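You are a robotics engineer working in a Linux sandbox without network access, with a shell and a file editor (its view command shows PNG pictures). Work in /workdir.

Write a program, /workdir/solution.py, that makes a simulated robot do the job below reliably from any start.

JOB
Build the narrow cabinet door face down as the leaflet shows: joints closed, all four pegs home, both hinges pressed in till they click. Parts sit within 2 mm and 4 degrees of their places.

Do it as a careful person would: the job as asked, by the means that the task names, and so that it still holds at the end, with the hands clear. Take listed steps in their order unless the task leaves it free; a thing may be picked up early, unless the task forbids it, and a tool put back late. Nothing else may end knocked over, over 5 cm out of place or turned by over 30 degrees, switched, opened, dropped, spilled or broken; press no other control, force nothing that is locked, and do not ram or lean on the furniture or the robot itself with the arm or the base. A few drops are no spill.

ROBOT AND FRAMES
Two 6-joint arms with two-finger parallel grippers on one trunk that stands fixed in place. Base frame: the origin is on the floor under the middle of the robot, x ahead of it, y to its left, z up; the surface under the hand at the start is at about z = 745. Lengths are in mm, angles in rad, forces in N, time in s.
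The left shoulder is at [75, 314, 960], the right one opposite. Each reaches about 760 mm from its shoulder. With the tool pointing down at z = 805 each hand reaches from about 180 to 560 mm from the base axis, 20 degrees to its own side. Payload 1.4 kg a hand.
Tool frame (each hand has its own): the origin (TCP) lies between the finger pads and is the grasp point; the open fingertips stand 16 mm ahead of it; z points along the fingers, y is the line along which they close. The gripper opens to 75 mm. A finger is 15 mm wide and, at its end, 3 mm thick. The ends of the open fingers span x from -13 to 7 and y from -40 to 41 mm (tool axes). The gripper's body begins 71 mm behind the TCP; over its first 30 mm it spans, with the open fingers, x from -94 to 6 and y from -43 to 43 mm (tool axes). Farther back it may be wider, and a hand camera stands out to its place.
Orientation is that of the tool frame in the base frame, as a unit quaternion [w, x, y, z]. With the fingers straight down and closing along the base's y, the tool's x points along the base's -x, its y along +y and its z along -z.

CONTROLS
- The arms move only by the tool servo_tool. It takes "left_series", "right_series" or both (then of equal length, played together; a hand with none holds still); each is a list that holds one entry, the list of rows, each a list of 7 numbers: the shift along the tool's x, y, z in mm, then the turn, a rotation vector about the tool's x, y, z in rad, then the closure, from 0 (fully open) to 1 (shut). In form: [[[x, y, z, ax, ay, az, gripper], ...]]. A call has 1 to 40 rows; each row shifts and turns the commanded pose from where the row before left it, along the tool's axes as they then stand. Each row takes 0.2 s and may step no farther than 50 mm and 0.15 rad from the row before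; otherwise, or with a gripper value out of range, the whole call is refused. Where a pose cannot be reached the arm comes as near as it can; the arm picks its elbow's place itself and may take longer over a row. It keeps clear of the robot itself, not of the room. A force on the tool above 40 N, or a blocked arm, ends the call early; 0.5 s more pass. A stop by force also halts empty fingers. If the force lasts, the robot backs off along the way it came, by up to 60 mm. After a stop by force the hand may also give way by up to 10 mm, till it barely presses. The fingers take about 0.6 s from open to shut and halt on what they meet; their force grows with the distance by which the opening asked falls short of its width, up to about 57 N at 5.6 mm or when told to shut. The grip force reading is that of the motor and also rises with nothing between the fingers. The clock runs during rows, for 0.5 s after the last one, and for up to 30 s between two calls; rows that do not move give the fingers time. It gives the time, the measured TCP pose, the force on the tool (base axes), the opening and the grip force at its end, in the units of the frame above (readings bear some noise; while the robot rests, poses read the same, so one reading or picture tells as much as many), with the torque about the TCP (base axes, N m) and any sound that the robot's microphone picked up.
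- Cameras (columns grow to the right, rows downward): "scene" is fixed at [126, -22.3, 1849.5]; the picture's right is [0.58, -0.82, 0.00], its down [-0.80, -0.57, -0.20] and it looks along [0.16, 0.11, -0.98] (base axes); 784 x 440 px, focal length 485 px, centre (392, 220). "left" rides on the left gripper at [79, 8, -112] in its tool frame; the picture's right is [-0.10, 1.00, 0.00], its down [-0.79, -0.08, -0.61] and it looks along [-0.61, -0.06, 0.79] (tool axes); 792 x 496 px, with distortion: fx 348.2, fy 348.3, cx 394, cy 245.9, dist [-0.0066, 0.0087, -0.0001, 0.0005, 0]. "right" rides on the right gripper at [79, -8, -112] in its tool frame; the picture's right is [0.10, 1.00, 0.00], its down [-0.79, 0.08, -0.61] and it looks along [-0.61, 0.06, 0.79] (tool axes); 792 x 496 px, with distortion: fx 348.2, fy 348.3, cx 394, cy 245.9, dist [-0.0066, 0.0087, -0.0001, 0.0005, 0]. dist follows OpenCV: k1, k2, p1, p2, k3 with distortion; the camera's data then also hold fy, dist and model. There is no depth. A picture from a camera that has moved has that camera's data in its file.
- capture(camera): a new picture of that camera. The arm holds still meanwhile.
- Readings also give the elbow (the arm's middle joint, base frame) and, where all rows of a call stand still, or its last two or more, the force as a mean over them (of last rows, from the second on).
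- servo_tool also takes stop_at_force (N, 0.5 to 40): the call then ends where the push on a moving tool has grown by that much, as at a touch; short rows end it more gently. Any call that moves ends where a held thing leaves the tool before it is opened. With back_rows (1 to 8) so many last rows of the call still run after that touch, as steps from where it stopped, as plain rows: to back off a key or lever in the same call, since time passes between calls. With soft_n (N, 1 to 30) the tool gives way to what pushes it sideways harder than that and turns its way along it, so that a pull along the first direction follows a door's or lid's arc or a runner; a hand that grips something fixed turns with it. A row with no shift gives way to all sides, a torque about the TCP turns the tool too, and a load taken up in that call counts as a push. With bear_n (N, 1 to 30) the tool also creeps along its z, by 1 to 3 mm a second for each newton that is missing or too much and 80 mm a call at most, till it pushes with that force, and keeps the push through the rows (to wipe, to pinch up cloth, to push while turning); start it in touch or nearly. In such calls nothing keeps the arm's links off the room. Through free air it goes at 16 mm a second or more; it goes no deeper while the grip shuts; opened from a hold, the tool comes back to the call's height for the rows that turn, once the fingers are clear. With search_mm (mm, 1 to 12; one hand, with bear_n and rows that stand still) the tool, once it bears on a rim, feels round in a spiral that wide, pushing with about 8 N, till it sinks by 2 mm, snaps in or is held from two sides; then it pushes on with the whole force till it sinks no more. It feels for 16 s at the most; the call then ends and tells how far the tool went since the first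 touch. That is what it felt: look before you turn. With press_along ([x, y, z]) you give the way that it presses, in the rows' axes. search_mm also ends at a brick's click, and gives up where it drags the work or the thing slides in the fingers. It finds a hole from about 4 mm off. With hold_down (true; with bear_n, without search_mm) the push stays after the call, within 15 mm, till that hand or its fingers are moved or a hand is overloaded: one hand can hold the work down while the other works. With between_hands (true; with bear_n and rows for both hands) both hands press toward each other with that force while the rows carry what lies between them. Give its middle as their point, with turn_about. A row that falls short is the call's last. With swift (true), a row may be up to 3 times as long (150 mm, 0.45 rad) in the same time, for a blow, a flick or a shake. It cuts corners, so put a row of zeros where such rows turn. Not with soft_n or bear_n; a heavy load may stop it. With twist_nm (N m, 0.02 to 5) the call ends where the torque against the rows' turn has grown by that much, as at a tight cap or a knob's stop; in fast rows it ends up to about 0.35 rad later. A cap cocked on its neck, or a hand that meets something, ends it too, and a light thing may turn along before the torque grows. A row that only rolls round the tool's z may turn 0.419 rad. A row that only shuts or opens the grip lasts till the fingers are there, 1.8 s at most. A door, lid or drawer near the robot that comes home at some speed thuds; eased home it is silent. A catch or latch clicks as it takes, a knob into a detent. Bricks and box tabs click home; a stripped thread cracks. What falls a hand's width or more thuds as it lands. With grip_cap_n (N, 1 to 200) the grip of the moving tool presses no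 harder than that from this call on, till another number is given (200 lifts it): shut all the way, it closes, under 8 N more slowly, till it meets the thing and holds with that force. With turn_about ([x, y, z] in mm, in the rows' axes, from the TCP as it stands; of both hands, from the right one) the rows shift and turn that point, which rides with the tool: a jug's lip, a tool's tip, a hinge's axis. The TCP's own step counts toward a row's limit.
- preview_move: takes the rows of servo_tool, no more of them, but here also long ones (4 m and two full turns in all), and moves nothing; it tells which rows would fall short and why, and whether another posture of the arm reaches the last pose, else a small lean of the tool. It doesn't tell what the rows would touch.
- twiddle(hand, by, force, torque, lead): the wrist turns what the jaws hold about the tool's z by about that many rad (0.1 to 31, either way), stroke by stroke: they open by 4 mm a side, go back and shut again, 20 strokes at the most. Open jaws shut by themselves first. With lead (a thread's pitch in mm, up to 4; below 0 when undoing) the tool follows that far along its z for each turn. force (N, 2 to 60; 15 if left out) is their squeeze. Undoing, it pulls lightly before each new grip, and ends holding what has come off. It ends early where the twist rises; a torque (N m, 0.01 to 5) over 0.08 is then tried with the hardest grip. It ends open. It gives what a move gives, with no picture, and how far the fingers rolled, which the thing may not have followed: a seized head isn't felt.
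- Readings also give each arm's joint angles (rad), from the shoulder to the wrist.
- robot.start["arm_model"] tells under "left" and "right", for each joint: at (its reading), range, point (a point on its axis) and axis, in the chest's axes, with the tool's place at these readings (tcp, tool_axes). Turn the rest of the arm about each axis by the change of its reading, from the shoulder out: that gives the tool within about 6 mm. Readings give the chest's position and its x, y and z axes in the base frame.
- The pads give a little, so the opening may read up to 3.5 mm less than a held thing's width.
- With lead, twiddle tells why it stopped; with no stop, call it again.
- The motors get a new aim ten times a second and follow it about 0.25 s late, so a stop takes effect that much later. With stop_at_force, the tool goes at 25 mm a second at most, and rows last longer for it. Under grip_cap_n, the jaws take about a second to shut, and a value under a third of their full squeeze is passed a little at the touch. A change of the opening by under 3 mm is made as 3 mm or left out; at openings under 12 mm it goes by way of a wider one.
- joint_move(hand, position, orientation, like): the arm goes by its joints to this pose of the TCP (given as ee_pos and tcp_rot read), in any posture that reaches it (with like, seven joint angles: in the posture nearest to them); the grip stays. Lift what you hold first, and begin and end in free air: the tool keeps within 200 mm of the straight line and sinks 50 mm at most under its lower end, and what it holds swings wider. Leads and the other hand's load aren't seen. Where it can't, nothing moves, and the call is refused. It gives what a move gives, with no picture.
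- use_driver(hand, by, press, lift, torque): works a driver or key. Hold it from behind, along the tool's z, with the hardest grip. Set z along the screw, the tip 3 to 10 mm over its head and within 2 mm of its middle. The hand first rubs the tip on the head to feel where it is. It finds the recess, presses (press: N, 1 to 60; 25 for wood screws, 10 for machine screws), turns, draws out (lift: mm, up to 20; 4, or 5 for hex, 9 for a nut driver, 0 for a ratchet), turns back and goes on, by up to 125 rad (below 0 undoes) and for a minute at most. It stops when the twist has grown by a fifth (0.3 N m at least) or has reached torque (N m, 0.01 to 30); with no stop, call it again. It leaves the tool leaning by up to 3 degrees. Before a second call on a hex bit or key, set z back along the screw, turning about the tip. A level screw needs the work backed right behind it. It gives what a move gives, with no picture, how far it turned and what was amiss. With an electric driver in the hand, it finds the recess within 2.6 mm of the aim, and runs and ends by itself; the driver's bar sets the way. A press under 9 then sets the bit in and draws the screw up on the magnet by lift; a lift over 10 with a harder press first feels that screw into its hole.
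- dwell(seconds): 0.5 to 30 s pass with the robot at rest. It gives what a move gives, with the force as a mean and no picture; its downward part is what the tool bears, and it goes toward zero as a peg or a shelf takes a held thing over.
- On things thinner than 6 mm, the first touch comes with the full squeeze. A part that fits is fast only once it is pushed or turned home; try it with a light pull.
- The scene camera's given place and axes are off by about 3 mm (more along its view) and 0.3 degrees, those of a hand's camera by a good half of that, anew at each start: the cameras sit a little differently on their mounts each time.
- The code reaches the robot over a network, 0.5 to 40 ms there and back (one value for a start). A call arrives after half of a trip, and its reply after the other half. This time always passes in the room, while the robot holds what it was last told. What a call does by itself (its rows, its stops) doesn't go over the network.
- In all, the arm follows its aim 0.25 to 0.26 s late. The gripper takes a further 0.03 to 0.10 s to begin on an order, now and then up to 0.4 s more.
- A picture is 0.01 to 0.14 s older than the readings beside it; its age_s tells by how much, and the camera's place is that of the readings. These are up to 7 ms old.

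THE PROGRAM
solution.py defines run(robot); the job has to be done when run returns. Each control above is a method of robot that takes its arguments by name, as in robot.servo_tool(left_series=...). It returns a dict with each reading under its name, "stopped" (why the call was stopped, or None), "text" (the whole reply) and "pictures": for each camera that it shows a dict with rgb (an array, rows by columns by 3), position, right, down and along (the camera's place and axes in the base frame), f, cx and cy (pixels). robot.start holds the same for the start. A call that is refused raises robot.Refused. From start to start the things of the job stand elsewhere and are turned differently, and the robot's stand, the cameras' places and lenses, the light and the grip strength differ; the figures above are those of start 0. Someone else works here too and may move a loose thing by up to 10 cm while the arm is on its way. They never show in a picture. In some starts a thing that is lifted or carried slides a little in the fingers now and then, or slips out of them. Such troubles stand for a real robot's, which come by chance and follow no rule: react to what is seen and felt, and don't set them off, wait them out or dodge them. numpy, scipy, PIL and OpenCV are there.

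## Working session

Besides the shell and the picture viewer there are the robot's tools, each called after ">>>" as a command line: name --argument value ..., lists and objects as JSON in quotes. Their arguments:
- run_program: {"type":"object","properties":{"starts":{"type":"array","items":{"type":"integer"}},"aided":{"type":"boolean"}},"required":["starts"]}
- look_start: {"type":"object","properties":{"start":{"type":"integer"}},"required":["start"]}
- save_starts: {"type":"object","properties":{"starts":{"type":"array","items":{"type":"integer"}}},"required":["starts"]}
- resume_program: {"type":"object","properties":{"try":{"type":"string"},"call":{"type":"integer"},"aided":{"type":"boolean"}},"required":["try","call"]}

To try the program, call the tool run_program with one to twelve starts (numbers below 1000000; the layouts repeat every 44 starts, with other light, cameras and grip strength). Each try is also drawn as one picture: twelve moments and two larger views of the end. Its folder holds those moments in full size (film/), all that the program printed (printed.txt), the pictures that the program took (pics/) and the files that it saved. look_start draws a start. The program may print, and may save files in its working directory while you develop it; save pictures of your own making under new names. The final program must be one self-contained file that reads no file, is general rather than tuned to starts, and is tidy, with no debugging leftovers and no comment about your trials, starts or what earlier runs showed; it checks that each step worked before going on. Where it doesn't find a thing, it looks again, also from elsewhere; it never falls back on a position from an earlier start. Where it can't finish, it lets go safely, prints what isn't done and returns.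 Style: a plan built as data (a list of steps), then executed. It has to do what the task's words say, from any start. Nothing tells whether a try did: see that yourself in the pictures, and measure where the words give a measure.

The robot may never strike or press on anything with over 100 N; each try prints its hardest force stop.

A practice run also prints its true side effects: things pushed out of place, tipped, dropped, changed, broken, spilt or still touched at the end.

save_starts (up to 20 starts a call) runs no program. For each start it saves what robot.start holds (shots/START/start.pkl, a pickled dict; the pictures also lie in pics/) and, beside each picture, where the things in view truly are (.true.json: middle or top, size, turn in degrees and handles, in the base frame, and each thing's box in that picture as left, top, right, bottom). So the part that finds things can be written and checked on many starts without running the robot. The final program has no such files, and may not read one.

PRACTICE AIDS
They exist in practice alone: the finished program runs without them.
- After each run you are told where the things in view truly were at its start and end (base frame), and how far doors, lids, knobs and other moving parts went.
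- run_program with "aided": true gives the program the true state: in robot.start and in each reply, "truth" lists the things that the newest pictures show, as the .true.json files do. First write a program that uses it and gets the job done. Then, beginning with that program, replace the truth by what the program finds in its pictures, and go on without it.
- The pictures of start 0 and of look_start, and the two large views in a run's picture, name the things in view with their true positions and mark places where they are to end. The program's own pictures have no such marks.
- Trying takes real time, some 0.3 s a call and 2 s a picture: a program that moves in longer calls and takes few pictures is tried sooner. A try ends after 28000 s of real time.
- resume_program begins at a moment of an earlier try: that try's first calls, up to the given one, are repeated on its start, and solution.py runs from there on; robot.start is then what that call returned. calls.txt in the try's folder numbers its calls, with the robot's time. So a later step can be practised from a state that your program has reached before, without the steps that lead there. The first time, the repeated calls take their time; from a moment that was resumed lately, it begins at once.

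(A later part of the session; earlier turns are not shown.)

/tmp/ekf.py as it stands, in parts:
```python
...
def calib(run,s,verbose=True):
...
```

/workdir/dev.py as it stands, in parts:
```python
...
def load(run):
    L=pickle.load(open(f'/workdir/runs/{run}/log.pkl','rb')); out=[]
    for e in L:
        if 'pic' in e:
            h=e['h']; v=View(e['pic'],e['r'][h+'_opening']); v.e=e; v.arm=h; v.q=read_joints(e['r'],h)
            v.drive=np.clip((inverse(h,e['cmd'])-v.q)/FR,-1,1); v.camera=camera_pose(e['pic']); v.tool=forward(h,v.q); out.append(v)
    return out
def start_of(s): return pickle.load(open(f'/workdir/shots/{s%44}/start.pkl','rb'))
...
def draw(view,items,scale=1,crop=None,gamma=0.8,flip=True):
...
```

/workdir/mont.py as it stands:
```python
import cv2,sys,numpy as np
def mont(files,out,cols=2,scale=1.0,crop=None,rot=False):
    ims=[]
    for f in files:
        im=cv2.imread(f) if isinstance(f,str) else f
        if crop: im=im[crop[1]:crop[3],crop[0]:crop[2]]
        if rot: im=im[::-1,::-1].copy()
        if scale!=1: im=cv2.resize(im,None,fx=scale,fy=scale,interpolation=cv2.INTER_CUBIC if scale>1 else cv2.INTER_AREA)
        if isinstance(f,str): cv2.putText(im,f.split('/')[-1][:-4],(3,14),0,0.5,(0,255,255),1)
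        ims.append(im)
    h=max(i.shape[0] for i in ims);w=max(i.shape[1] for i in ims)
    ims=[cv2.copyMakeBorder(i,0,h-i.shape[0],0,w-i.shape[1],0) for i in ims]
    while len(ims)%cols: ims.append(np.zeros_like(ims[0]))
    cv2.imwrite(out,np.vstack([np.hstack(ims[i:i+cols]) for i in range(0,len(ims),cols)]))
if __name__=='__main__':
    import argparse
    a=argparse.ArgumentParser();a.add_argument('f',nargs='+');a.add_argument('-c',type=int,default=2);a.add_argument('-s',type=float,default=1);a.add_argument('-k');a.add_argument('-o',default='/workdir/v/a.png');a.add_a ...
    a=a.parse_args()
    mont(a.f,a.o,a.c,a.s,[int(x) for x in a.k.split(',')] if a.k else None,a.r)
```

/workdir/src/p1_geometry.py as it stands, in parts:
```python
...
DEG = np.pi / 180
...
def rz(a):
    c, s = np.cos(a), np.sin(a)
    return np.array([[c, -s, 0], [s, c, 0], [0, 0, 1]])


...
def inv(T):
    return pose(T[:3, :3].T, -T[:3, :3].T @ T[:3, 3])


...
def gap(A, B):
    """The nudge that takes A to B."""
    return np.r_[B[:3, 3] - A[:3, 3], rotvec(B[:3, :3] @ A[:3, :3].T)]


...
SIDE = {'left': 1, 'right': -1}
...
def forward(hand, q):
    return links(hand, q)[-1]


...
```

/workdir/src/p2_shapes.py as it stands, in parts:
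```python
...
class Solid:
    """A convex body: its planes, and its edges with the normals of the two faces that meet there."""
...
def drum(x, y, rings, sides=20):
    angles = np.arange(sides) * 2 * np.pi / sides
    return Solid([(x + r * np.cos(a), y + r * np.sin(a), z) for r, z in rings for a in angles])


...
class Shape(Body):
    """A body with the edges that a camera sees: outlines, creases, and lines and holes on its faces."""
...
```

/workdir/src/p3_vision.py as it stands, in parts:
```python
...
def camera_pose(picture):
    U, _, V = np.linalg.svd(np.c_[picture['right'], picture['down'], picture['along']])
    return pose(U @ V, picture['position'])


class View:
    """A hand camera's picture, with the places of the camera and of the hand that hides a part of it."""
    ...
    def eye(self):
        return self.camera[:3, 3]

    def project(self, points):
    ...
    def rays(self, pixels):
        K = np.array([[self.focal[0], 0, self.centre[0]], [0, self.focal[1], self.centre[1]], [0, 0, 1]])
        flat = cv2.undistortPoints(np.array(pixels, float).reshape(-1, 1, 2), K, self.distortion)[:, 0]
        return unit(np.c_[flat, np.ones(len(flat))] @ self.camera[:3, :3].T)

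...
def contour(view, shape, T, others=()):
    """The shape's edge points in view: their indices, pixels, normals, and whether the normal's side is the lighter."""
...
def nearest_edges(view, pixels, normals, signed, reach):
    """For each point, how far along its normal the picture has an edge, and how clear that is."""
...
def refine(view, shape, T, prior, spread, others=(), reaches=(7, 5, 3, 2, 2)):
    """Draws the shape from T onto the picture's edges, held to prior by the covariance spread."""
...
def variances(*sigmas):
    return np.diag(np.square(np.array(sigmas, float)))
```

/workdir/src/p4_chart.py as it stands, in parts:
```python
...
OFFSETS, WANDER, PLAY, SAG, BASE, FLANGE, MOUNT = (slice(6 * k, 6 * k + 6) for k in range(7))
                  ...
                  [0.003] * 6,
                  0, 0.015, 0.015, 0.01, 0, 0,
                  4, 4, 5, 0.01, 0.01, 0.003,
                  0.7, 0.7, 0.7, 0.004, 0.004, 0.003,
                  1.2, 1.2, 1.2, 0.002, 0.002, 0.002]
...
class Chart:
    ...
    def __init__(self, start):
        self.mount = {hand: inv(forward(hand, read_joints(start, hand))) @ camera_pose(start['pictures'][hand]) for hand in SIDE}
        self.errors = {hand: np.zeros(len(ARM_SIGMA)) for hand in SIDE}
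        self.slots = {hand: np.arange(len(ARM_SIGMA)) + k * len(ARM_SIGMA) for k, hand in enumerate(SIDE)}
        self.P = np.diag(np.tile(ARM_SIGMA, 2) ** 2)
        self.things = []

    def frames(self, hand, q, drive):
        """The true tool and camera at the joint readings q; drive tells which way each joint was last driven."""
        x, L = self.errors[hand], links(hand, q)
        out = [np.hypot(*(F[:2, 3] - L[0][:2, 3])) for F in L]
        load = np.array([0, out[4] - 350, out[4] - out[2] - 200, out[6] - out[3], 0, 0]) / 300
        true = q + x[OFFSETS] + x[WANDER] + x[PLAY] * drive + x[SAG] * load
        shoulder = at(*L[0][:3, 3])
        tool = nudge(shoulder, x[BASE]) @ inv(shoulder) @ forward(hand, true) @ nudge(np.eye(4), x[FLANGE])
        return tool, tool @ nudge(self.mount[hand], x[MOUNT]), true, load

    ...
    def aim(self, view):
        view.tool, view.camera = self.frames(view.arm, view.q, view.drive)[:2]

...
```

```bash
cd /workdir; cat > /tmp/d.py <<'E'
import sys; sys.path.insert(0,'/workdir')
from dev import *
D=pickle.load(open('v/D.pkl','rb'))
for k in ((12,'right'),(12,'left'),(27,'right')):
  print(k)
  for e in D[k][:13]:
    Tt=e['T0']@inv(e['seen']); Tr=forward(k[1],e['q']); g=gap(Tr,Tt)
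    print(e['q'],np.round(e['drive'],1),np.round(Tr[:3,3]),'world',np.round(g*[1,1,1,1e3,1e3,1e3]),'tool',np.round(Tr[:3,:3].T@g[3:]*1e3))
E
python /tmp/d.py; rm -f v/a.png; python mont.py runs/006_start12/pics/00{3,5}_right.png runs/006_start12/film/0{1,2}*.png -c 2 -s 0.7; ls runs/006_start12/pics | head -14
```

```text
(12, 'right')
[0.83 1.02 0.72 1.14 0.1  1.6 ] [-0.5  1.  -1.   1.   0.9  0.7] [418. 135. 880.] world [  -6.  -46.  -28. -149.  178.   33.] tool [228.  31. -47.]
[0.88 1.   0.79 1.11 0.25 1.15] [ 0.4 -0.7 -0.3  0.   1.  -1. ] [404. 109. 864.] world [   3.  -44.  -16. -128.  150.   26.] tool [152. 111. -65.]
[ 0.64  1.04  0.81  1.07 -0.13  1.2 ] [-0.9  0.6 -0.4 -0.1 -1.   0.8] [450.  70. 853.] world [ -10.  -37.  -15. -100.  176.   35.] tool [177. 104.  -1.]
[0.87 0.71 1.18 0.97 0.21 0.44] [ 0.5 -1.   1.  -1.   1.  -1. ] [376.  52. 899.] world [  12.  -37.   -6. -105.  132.   29.] tool [ 32. 160. -52.]
[0.78 0.83 0.98 1.07 0.14 0.69] [-0.9  0.9 -1.   1.  -1.   1. ] [410.  52. 895.] world [   2.  -37.  -10. -113.  149.   36.] tool [ 89. 159. -55.]
[0.77 0.88 1.   0.91 0.03 0.6 ] [-1.   1.  -0.6 -0.6 -1.  -1. ] [425.  78. 873.] world [   1.  -39.  -13. -114.  150.   36.] tool [ 78. 172. -33.]
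[1.03 0.81 0.97 1.13 0.39 0.82] [ 0.1 -0.9 -0.4  0.8  1.   1. ] [338. 102. 908.] world [  12.  -44.  -13. -152.  136.   30.] tool [ 99. 154. -95.]
[0.82 0.91 0.95 0.93 0.01 0.63] [ 0.5 -1.   1.  -1.   1.   1. ] [404. 105. 874.] world [   4.  -43.  -17. -118.  148.   35.] tool [ 80. 173. -25.]
[0.8  1.   0.7  1.24 0.15 0.89] [-1.   1.  -1.   1.   1.   0.8] [412.  73. 886.] world [  -4.  -42.  -14. -121.  164.   34.] tool [128. 153. -57.]
[1.01 1.03 0.66 1.28 0.43 0.71] [-0.4 -1.   1.  -1.   1.  -1. ] [365. 103. 884.] world [  14.  -42.   -5. -129.  128.   25.] tool [ 67. 145. -91.]
[0.84 0.89 0.97 1.13 0.4  1.27] [ 1.  1. -1.  1.  1.  1.] [412.  55. 869.] world [   4.  -40.  -10. -121.  150.   26.] tool [149.  83. -94.]
[0.74 0.66 1.38 0.74 0.04 0.47] [-0.8 -1.   0.8 -1.  -1.  -1. ] [403.  31. 872.] world [   2.  -36.  -15. -107.  156.   34.] tool [ 51. 182. -29.]
[0.86 0.74 1.05 1.12 0.25 0.74] [ 0.3  0.8 -1.   0.9  1.   1. ] [378.  50. 918.] world [   6.  -39.   -9. -122.  141.   29.] tool [ 92. 150. -68.]
(12, 'left')
[0.59 0.47 1.83 0.37 0.06 0.28] [ 0.1  0.6 -0.6 -1.   1.   0.6] [420.  57. 845.] world [  4.   6.  -8.  49.  11. -38.] tool [-22.  28.  51.]
[ 0.34  0.84  1.16  1.07 -0.21  0.57] [-0.3  1.  -1.   0.6 -1.   0.9] [459.  97. 856.] world [  2.   3.  -6.  22.   9. -49.] tool [-26.  15.  46.]
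[ 0.34  0.28  1.93  0.59 -0.12 -0.27] [-0.4 -0.9  0.6 -0.6  0.9 -0.9] [403. 170. 877.] world [  2.   1.  -7.  30.  10. -43.] tool [-2. 27. 47.]
[ 0.41  0.48  1.69  0.66 -0.09 -0.  ] [ 1.   0.8 -1.   1.   1.   0.8] [429. 122. 863.] world [  4.   4.  -6.  33.   9. -42.] tool [-13.  26.  46.]
[0.48 0.84 1.12 1.16 0.2  0.33] [ 0.9  0.8 -0.9  0.5  1.   1. ] [449. 120. 858.] world [  3.   6.  -4.  25.  28. -46.] tool [-17.  22.  52.]
[0.48 0.47 1.91 0.36 0.18 0.73] [ 0.8 -1.   0.4 -0.8 -0.6  0.8] [431. 107. 825.] world [  3.   7.  -8.  47.  23. -40.] tool [-31.  16.  56.]
[ 0.26  0.66  1.49  0.83 -0.32 -0.46] [ 0.1  0.8 -0.9  0.5 -1.  -0.7] [455. 160. 844.] world [  3.  -1.  -6.  20.  13. -44.] tool [ 6. 32. 38.]
[0.65 0.32 1.75 0.74 0.19 0.23] [ 0.  -0.7  0.6  1.   1.   0.8] [378.  83. 906.] world [  4.   5.  -7.  45.   9. -48.] tool [-18.  20.  61.]
[0.4  0.47 1.48 1.06 0.08 0.79] [-0.4  0.8 -1.   0.9 -1.   1. ] [413. 131. 917.] world [  0.   4.  -5.  31.  20. -51.] tool [-28.   8.  55.]
[0.79 0.8  0.99 1.38 0.41 1.24] [ 0.3  1.  -1.   1.   1.   1. ] [389.   7. 908.] world [  2.   6.  -5.  40.  21. -48.] tool [-25.  -7.  61.]
[0.38 0.61 1.34 1.15 0.07 0.88] [ 0.1 -0.8 -0.5  0.4 -1.  -0.8] [426. 133. 899.] world [  0.   5.  -6.  27.  26. -43.] tool [-33.   9.  46.]
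[0.44 0.5  1.68 0.73 0.1  0.23] [ 1.  -0.9  0.4 -0.5  1.  -0.9] [421. 136. 858.] world [  2.   5.  -6.  34.  21. -40.] tool [-18.  26.  48.]
[0.57 0.67 1.1  1.29 0.12 0.81] [ 0.6  0.9 -0.9  0.5  0.9  1. ] [411.  62. 930.] world [  2.   6.  -5.  32.  19. -46.] tool [-29.   9.  51.]
(27, 'right')
[0.69 0.93 0.7  1.38 0.24 0.31] [ 0.6  0.9 -1.   1.   1.  -0.6] [441. -23. 924.] world [ 0.  2. -4. 23. -6.  1.] tool [-19. -13.   6.]
[ 0.52  0.62  1.61  0.54  0.22 -0.06] [ 0.1 -1.   0.7 -1.  -0.9 -0.4] [ 468. -109.  836.] world [ -0.   3.  -0.  20. -10.  12.] tool [-15. -20.  -3.]
[0.48 0.83 1.24 0.81 0.24 0.52] [-0.8  1.  -1.   1.   1.   0.8] [499. -92. 834.] world [  0.   2.  -0.  25. -12.  13.] tool [-28. -10.  -2.]
[0.38 0.65 1.38 0.86 0.03 0.88] [-0.3 -1.   1.   0.6 -1.   0.9] [ 476. -106.  874.] world [  1.   1.   0.  19. -18.  12.] tool [-27.  -5.  -8.]
[ 0.46  0.82  1.21  0.86 -0.04  1.11] [ 0.5  1.  -1.  -0.2 -1.   0.4] [487. -35. 849.] world [  2.  -3.   0.  18. -17.   6.] tool [-25.  -1.  -5.]
[0.69 0.54 1.49 0.88 0.43 1.29] [ 0. -1.  1.  1.  1.  1.] [423. -40. 892.] world [-1.  1. -1. 22. -7.  8.] tool [-22.   8.   3.]
[0.7  0.84 1.18 0.79 0.4  0.59] [ 0.8  1.  -1.  -0.7 -1.  -0.7] [472.  -6. 847.] world [ 1. -1. -1. 17. -6.  6.] tool [-18.  -7.   4.]
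[0.53 0.57 1.71 0.38 0.1  0.  ] [ 0.1 -1.   1.  -1.  -1.  -0.5] [467. -83. 837.] world [ -0.   3.   1.  17. -11.  14.] tool [-15. -18.  -6.]
[0.41 0.64 1.42 0.81 0.13 0.9 ] [-0.5  0.4 -0.2  0.5  0.   1. ] [ 476. -105.  867.] world [  1.   1.   1.  22. -19.  10.] tool [-30.  -5.  -3.]
[ 0.5   0.65  1.55  0.55  0.17 -0.1 ] [ 0.9  0.2  0.7 -0.9  0.8 -0.7] [ 484. -108.  840.] world [  1.   2.   0.  24. -13.   9.] tool [-15. -24.   2.]
[0.49 1.05 0.69 1.29 0.06 1.17] [-1.   0.7 -0.2  0.3 -1.   0.7] [496. -35. 866.] world [  0.  -1.  -1.  20. -14.   7.] tool [-25.   2.  -4.]
[0.56 0.75 1.44 0.62 0.28 0.14] [ 0.9 -1.   0.9 -1.   1.  -1. ] [480. -84. 822.] world [ 1.  2. -2. 22. -5.  8.] tool [-20. -13.   3.]
[ 0.23  0.52  1.63  0.66 -0.34 -0.3 ] [-0.3 -1.   0.2  0.9 -1.  -0.9] [ 465. -161.  871.] world [  1.   2.   3.  19. -26.   7.] tool [ -6. -30. -12.]
000_left.json
000_left.png
000_right.json
000_right.png
000_scene.json
000_scene.png
004_right.json
004_right.png
006_right.json
006_right.png
008_right.json
008_right.png
011_right.json
011_right.png[ WARN:0@0.014] global loadsave.cpp:275 findDecoder imread_('runs/006_start12/pics/003_right.png'): can't open/read file: check file path/integrity
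Traceback (most recent call last):
  File "/workdir/mont.py", line 19, in <module>
    mont(a.f,a.o,a.c,a.s,[int(x) for x in a.k.split(',')] if a.k else None,a.r)
    ~~~~^^^^^^^^^^^^^^^^^^^^^^^^^^^^^^^^^^^^^^^^^^^^^^^^^^^^^^^^^^^^^^^^^^^^^^^
  File "/workdir/mont.py", line 8, in mont
    if scale!=1: im=cv2.resize(im,None,fx=scale,fy=scale,interpolation=cv2.INTER_CUBIC if scale>1 else cv2.INTER_AREA)
                    ~~~~~~~~~~^^^^^^^^^^^^^^^^^^^^^^^^^^^^^^^^^^^^^^^^^^^^^^^^^^^^^^^^^^^^^^^^^^^^^^^^^^^^^^^^^^^^^^^^
cv2.error: OpenCV(4.12.0) /io/opencv/modules/imgproc/src/resize.cpp:4208: error: (-215:Assertion failed) !ssize.empty() in function 'resize'
```

```bash
cd /workdir; cat > /tmp/d.py <<'E'
import sys,json; sys.path.insert(0,'/workdir')
from dev import *
for h in SIDE:
  out=[]
  for s in range(44):
    r=start_of(s); v=View(r['pictures'][h],75); v.camera=camera_pose(r['pictures'][h]); E=[]
    for t in json.load(open(f'shots/{s}/pics/000_{h}.true.json'))['things']:
        if 'box' not in t or t['tilt']>1 or not any(n in t['name'] for n in ('stile','rail','panel','hinge')): continue
        b=np.array(t['box'])
        if b[0]<3 or b[1]<3 or b[2]>788 or b[3]>492: continue
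        c=np.array(list(itertools.product(*[(-x/2,x/2) for x in t['size']])))@rz(np.radians(t['yaw'])).T+t['centre']; u=v.project(c)
        a,c=v.rays([(b[:2]+b[2:])/2,(u.min(0)+u.max(0))/2]); E.append(np.degrees(np.linalg.norm(a-c)))
    out.append('%d:%s'%(s,'%.1f'%np.median(E) if E else '-'))
  print(h,' '.join(out))
E
python /tmp/d.py; head -12 runs/006_start12/calls.txt; rm -f v/a.png; python mont.py runs/006_start12/pics/00{4,8}_right.png runs/006_start12/film/0{1,2}*.png -c 2 -s 0.7
```

```text
left 0:2.4 1:1.8 2:3.0 3:2.2 4:3.5 5:4.6 6:3.1 7:3.8 8:2.6 9:1.2 10:3.2 11:1.1 12:2.3 13:- 14:1.7 15:2.8 16:4.6 17:3.0 18:2.9 19:1.6 20:2.4 21:3.0 22:1.9 23:1.2 24:2.0 25:4.4 26:1.4 27:2.3 28:2.4 29:1.5 30:2.3 31:0.8 32:2.6 33:2.9 34:2.0 35:2.9 36:3.1 37:- 38:0.6 39:2.2 40:1.3 41:3.0 42:2.4 43:3.9
right 0:1.9 1:1.3 2:4.9 3:3.7 4:1.1 5:1.7 6:1.6 7:2.2 8:1.9 9:2.7 10:1.5 11:2.3 12:9.2 13:0.8 14:2.6 15:0.5 16:3.0 17:1.2 18:1.4 19:3.8 20:2.9 21:3.6 22:3.4 23:2.1 24:1.7 25:1.9 26:2.1 27:1.9 28:1.6 29:1.6 30:3.2 31:2.5 32:2.1 33:2.4 34:0.8 35:2.3 36:2.1 37:3.0 38:3.2 39:1.5 40:3.1 41:0.9 42:0.5 43:1.6
1 2.6 s servo_tool
2 5.3 s servo_tool
3 5.3 s capture
4 7.3 s servo_tool
5 7.3 s capture
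6 9.8 s servo_tool
7 9.8 s capture
8 12.9 s servo_tool
9 12.9 s capture
10 15.7 s servo_tool
11 15.7 s capture
12 17.4 s servo_tool
```

View /workdir/v/a.png

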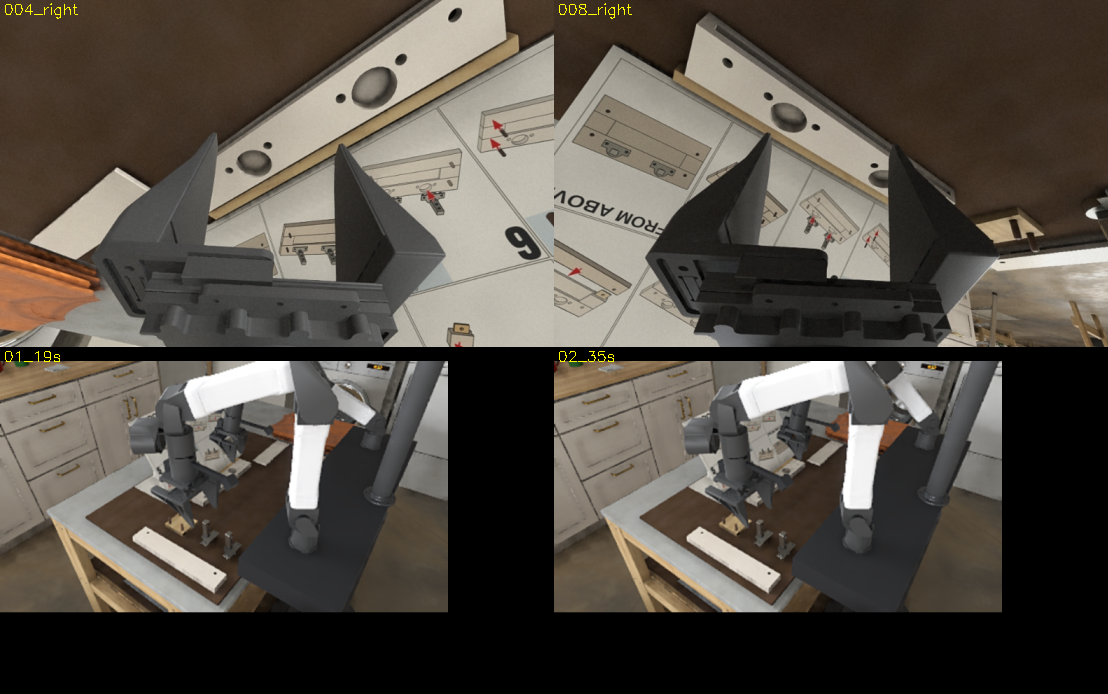

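```bash
cd /workdir; python - <<'E'
s=open('src/p4_chart.py').read()
s=s.replace("""                  0, 0.015, 0.015, 0.01, 0, 0,
                  4, 4, 5, 0.01, 0.01, 0.003,
                  0.7, 0.7, 0.7, 0.004, 0.004, 0.003,""","""                  0.01, 0.02, 0.02, 0.02, 0.01, 0.005,
                  5, 5, 7, 0.015, 0.015, 0.003,
                  2.5, 2.5, 2.5, 0.015, 0.015, 0.02,""")
s=s.replace("load = np.array([0, out[4] - 350, out[4] - out[2] - 200, out[6] - out[3], 0, 0]) / 300","load = np.r_[q[0] - 0.4, (out[4] - 350) / 300, (out[4] - out[2] - 200) / 300, (out[6] - out[3]) / 300, q[4], q[5] - 0.4]")
s=s.replace("""        self.slots = {hand""","""        for errors in self.errors.values():
            errors[PLAY] = -0.002
        self.slots = {hand""")
open('src/p4_chart.py','w').write(s)
E
cat > /tmp/e.py <<'E'
import sys; sys.path.insert(0,'/workdir'); sys.path.insert(0,'/tmp')
from ekf import *
G=[]
for run,s in (('006_start27',27),('007_start7',7),('007_start16',16),('007_start31',31),('005_start0',0)):
    try: C,st,good=calib(run,s,False)
    except Exception as e: print(run,e); continue
    print(run,len(good))
    for v,f in good:
        C.aim(v); f=refine(v,BORED_STILE,f.T if 0 else st.T,st.T,variances(1,1,1,.003,.003,.003),reaches=(5,3,2))
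        if f.score>.7:
            v.camera=inv(f.T)@v.camera; v.tool=inv(f.T)@v.tool; v.run=run; G.append(v)
for v in G: del v.e; v.colour=np.uint8(v.colour); v.slopes=None
G=G[::2]
pickle.dump(G,open('v/G.pkl','wb')); print(len(G))
def leaf(x0,lean,L=280,z0=0): 
    return Shape([Solid([(x0+l*np.sin(lean)+d,y,z0+l*np.cos(lean)) for l in (0,L) for y in (-210,210) for d in (0,2)])],bright=False)
mont([draw(v,[(BENCH,np.eye(4),(0,0,255)),(leaf(54,.35),np.eye(4),(0,255,0))]) for v in G[3::len(G)//4][:4]],'v/a.png',2,0.9)
E
rm -f v/a.png; python /tmp/e.py
```

```text
006_start27 32
007_start7 34
007_start16 33
007_start31 23
005_start0 list index out of range
61
```

View /workdir/v/a.png

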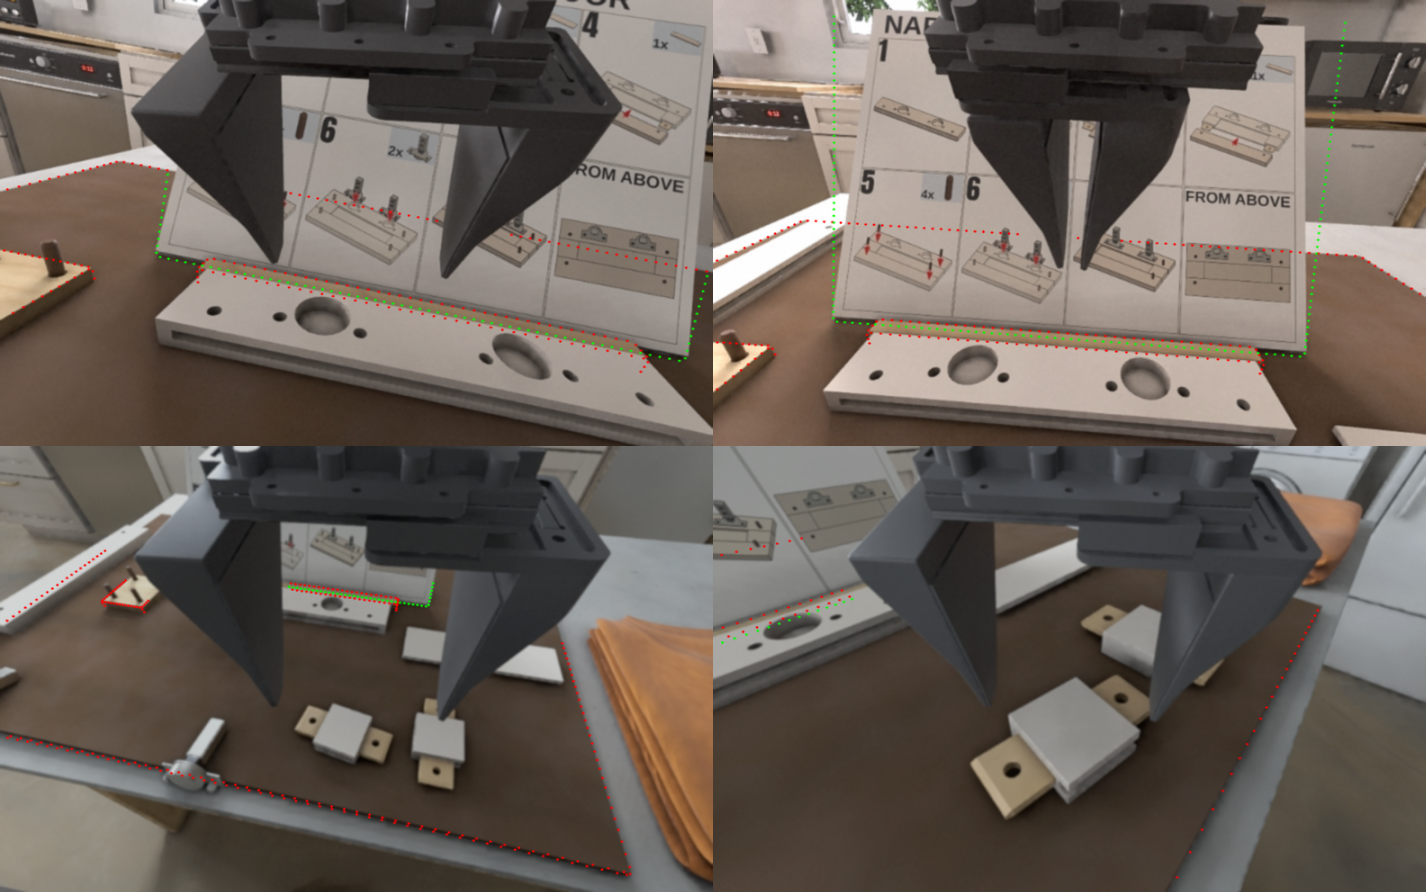

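```bash
cd /workdir; cat > /tmp/f.py <<'E'
import sys; sys.path.insert(0,'/workdir')
from dev import *
G=pickle.load(open('v/G.pkl','rb'))
I=np.eye(4); ST=[(I,BORED_STILE.solids)]
def score(shape,others,V=G):
    tot=0;n=0
    for v in V:
        idx,uv,nn,sg=contour(v,shape,I,others)
        if len(idx)<5: continue
        off,st=nearest_edges(v,uv,nn,sg,3); tot+=(st*np.exp(-.5*(off/1.0)**2)).sum(); n+=len(idx)
    return tot/n
def fit(name,make,P,others,steps=(2,1,.5,.25)):
    best=score(make(P),others)
    for st in steps:
        for k in P:
            for d in (st,-st):
                while True:
                    Q=dict(P);Q[k]+=d; s=score(make(Q),others)
                    if s>best+1e-4: best,P=s,Q
                    else: break
    print(name,round(best,3),P); return make(P)
FE=[(I,[FENCE])]
leaf=fit('leaf',lambda p:Shape([Solid([(p['x0']+l*np.sin(p['lean']*DEG)+d,y,p['z0']+l*np.cos(p['lean']*DEG)) for l in (0,p['L']) for y in (-p['y'],p['y']) for d in (0,1)])],bright=False),dict(x0=54,z0=3,lean=35,L=320,y=210),ST+FE)
LF=[(I,leaf.solids)]
fit('fence',lambda p:Shape([box((p['x0'],p['x1']),(-p['y'],p['y']),(0,p['h']))],bright=False),dict(x0=30,x1=46,y=160,h=14),ST)
fit('block',lambda p:Shape([box((p['x0'],p['x1']),(p['y0'],p['y1']),(0,p['h']))],bright=False),dict(x0=-62,x1=12,y0=223,y1=292,h=12),ST+LF)
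fit('board',lambda p:Shape([box((p['x0'],p['x1']),(-p['y'],p['y']),(-9,0))],step=5,bright=False),dict(x0=-280.5,x1=254.5,y=410),ST+LF)
fit('pegs',lambda p:Shape([drum(x,y,[(p['r'],12),(p['r'],p['h']-p['c']),(p['r']-p['c'],p['h'])],12) for x in (p['x0'],p['x1']) for y in (p['y0'],p['y1'])],step=1.5,bright=False),dict(x0=-50,x1=0,y0=235,y1=280,r=4,h=36,c=1.2),ST,(1,.5,.25))
E
python /tmp/f.py
```

```text
leaf 0.384 {'x0': 56.5, 'z0': 3, 'lean': 32.25, 'L': 317.75, 'y': 207.25}
fence 0.811 {'x0': 31.75, 'x1': 45.25, 'y': 160, 'h': 13.75}
block 0.611 {'x0': -61.5, 'x1': 11.75, 'y0': 223, 'y1': 291.5, 'h': 12}
board 0.56 {'x0': -280.0, 'x1': 254.5, 'y': 410}
pegs 0.681 {'x0': -50, 'x1': 0, 'y0': 235, 'y1': 279.75, 'r': 3.75, 'h': 36.5, 'c': 1.2}
```

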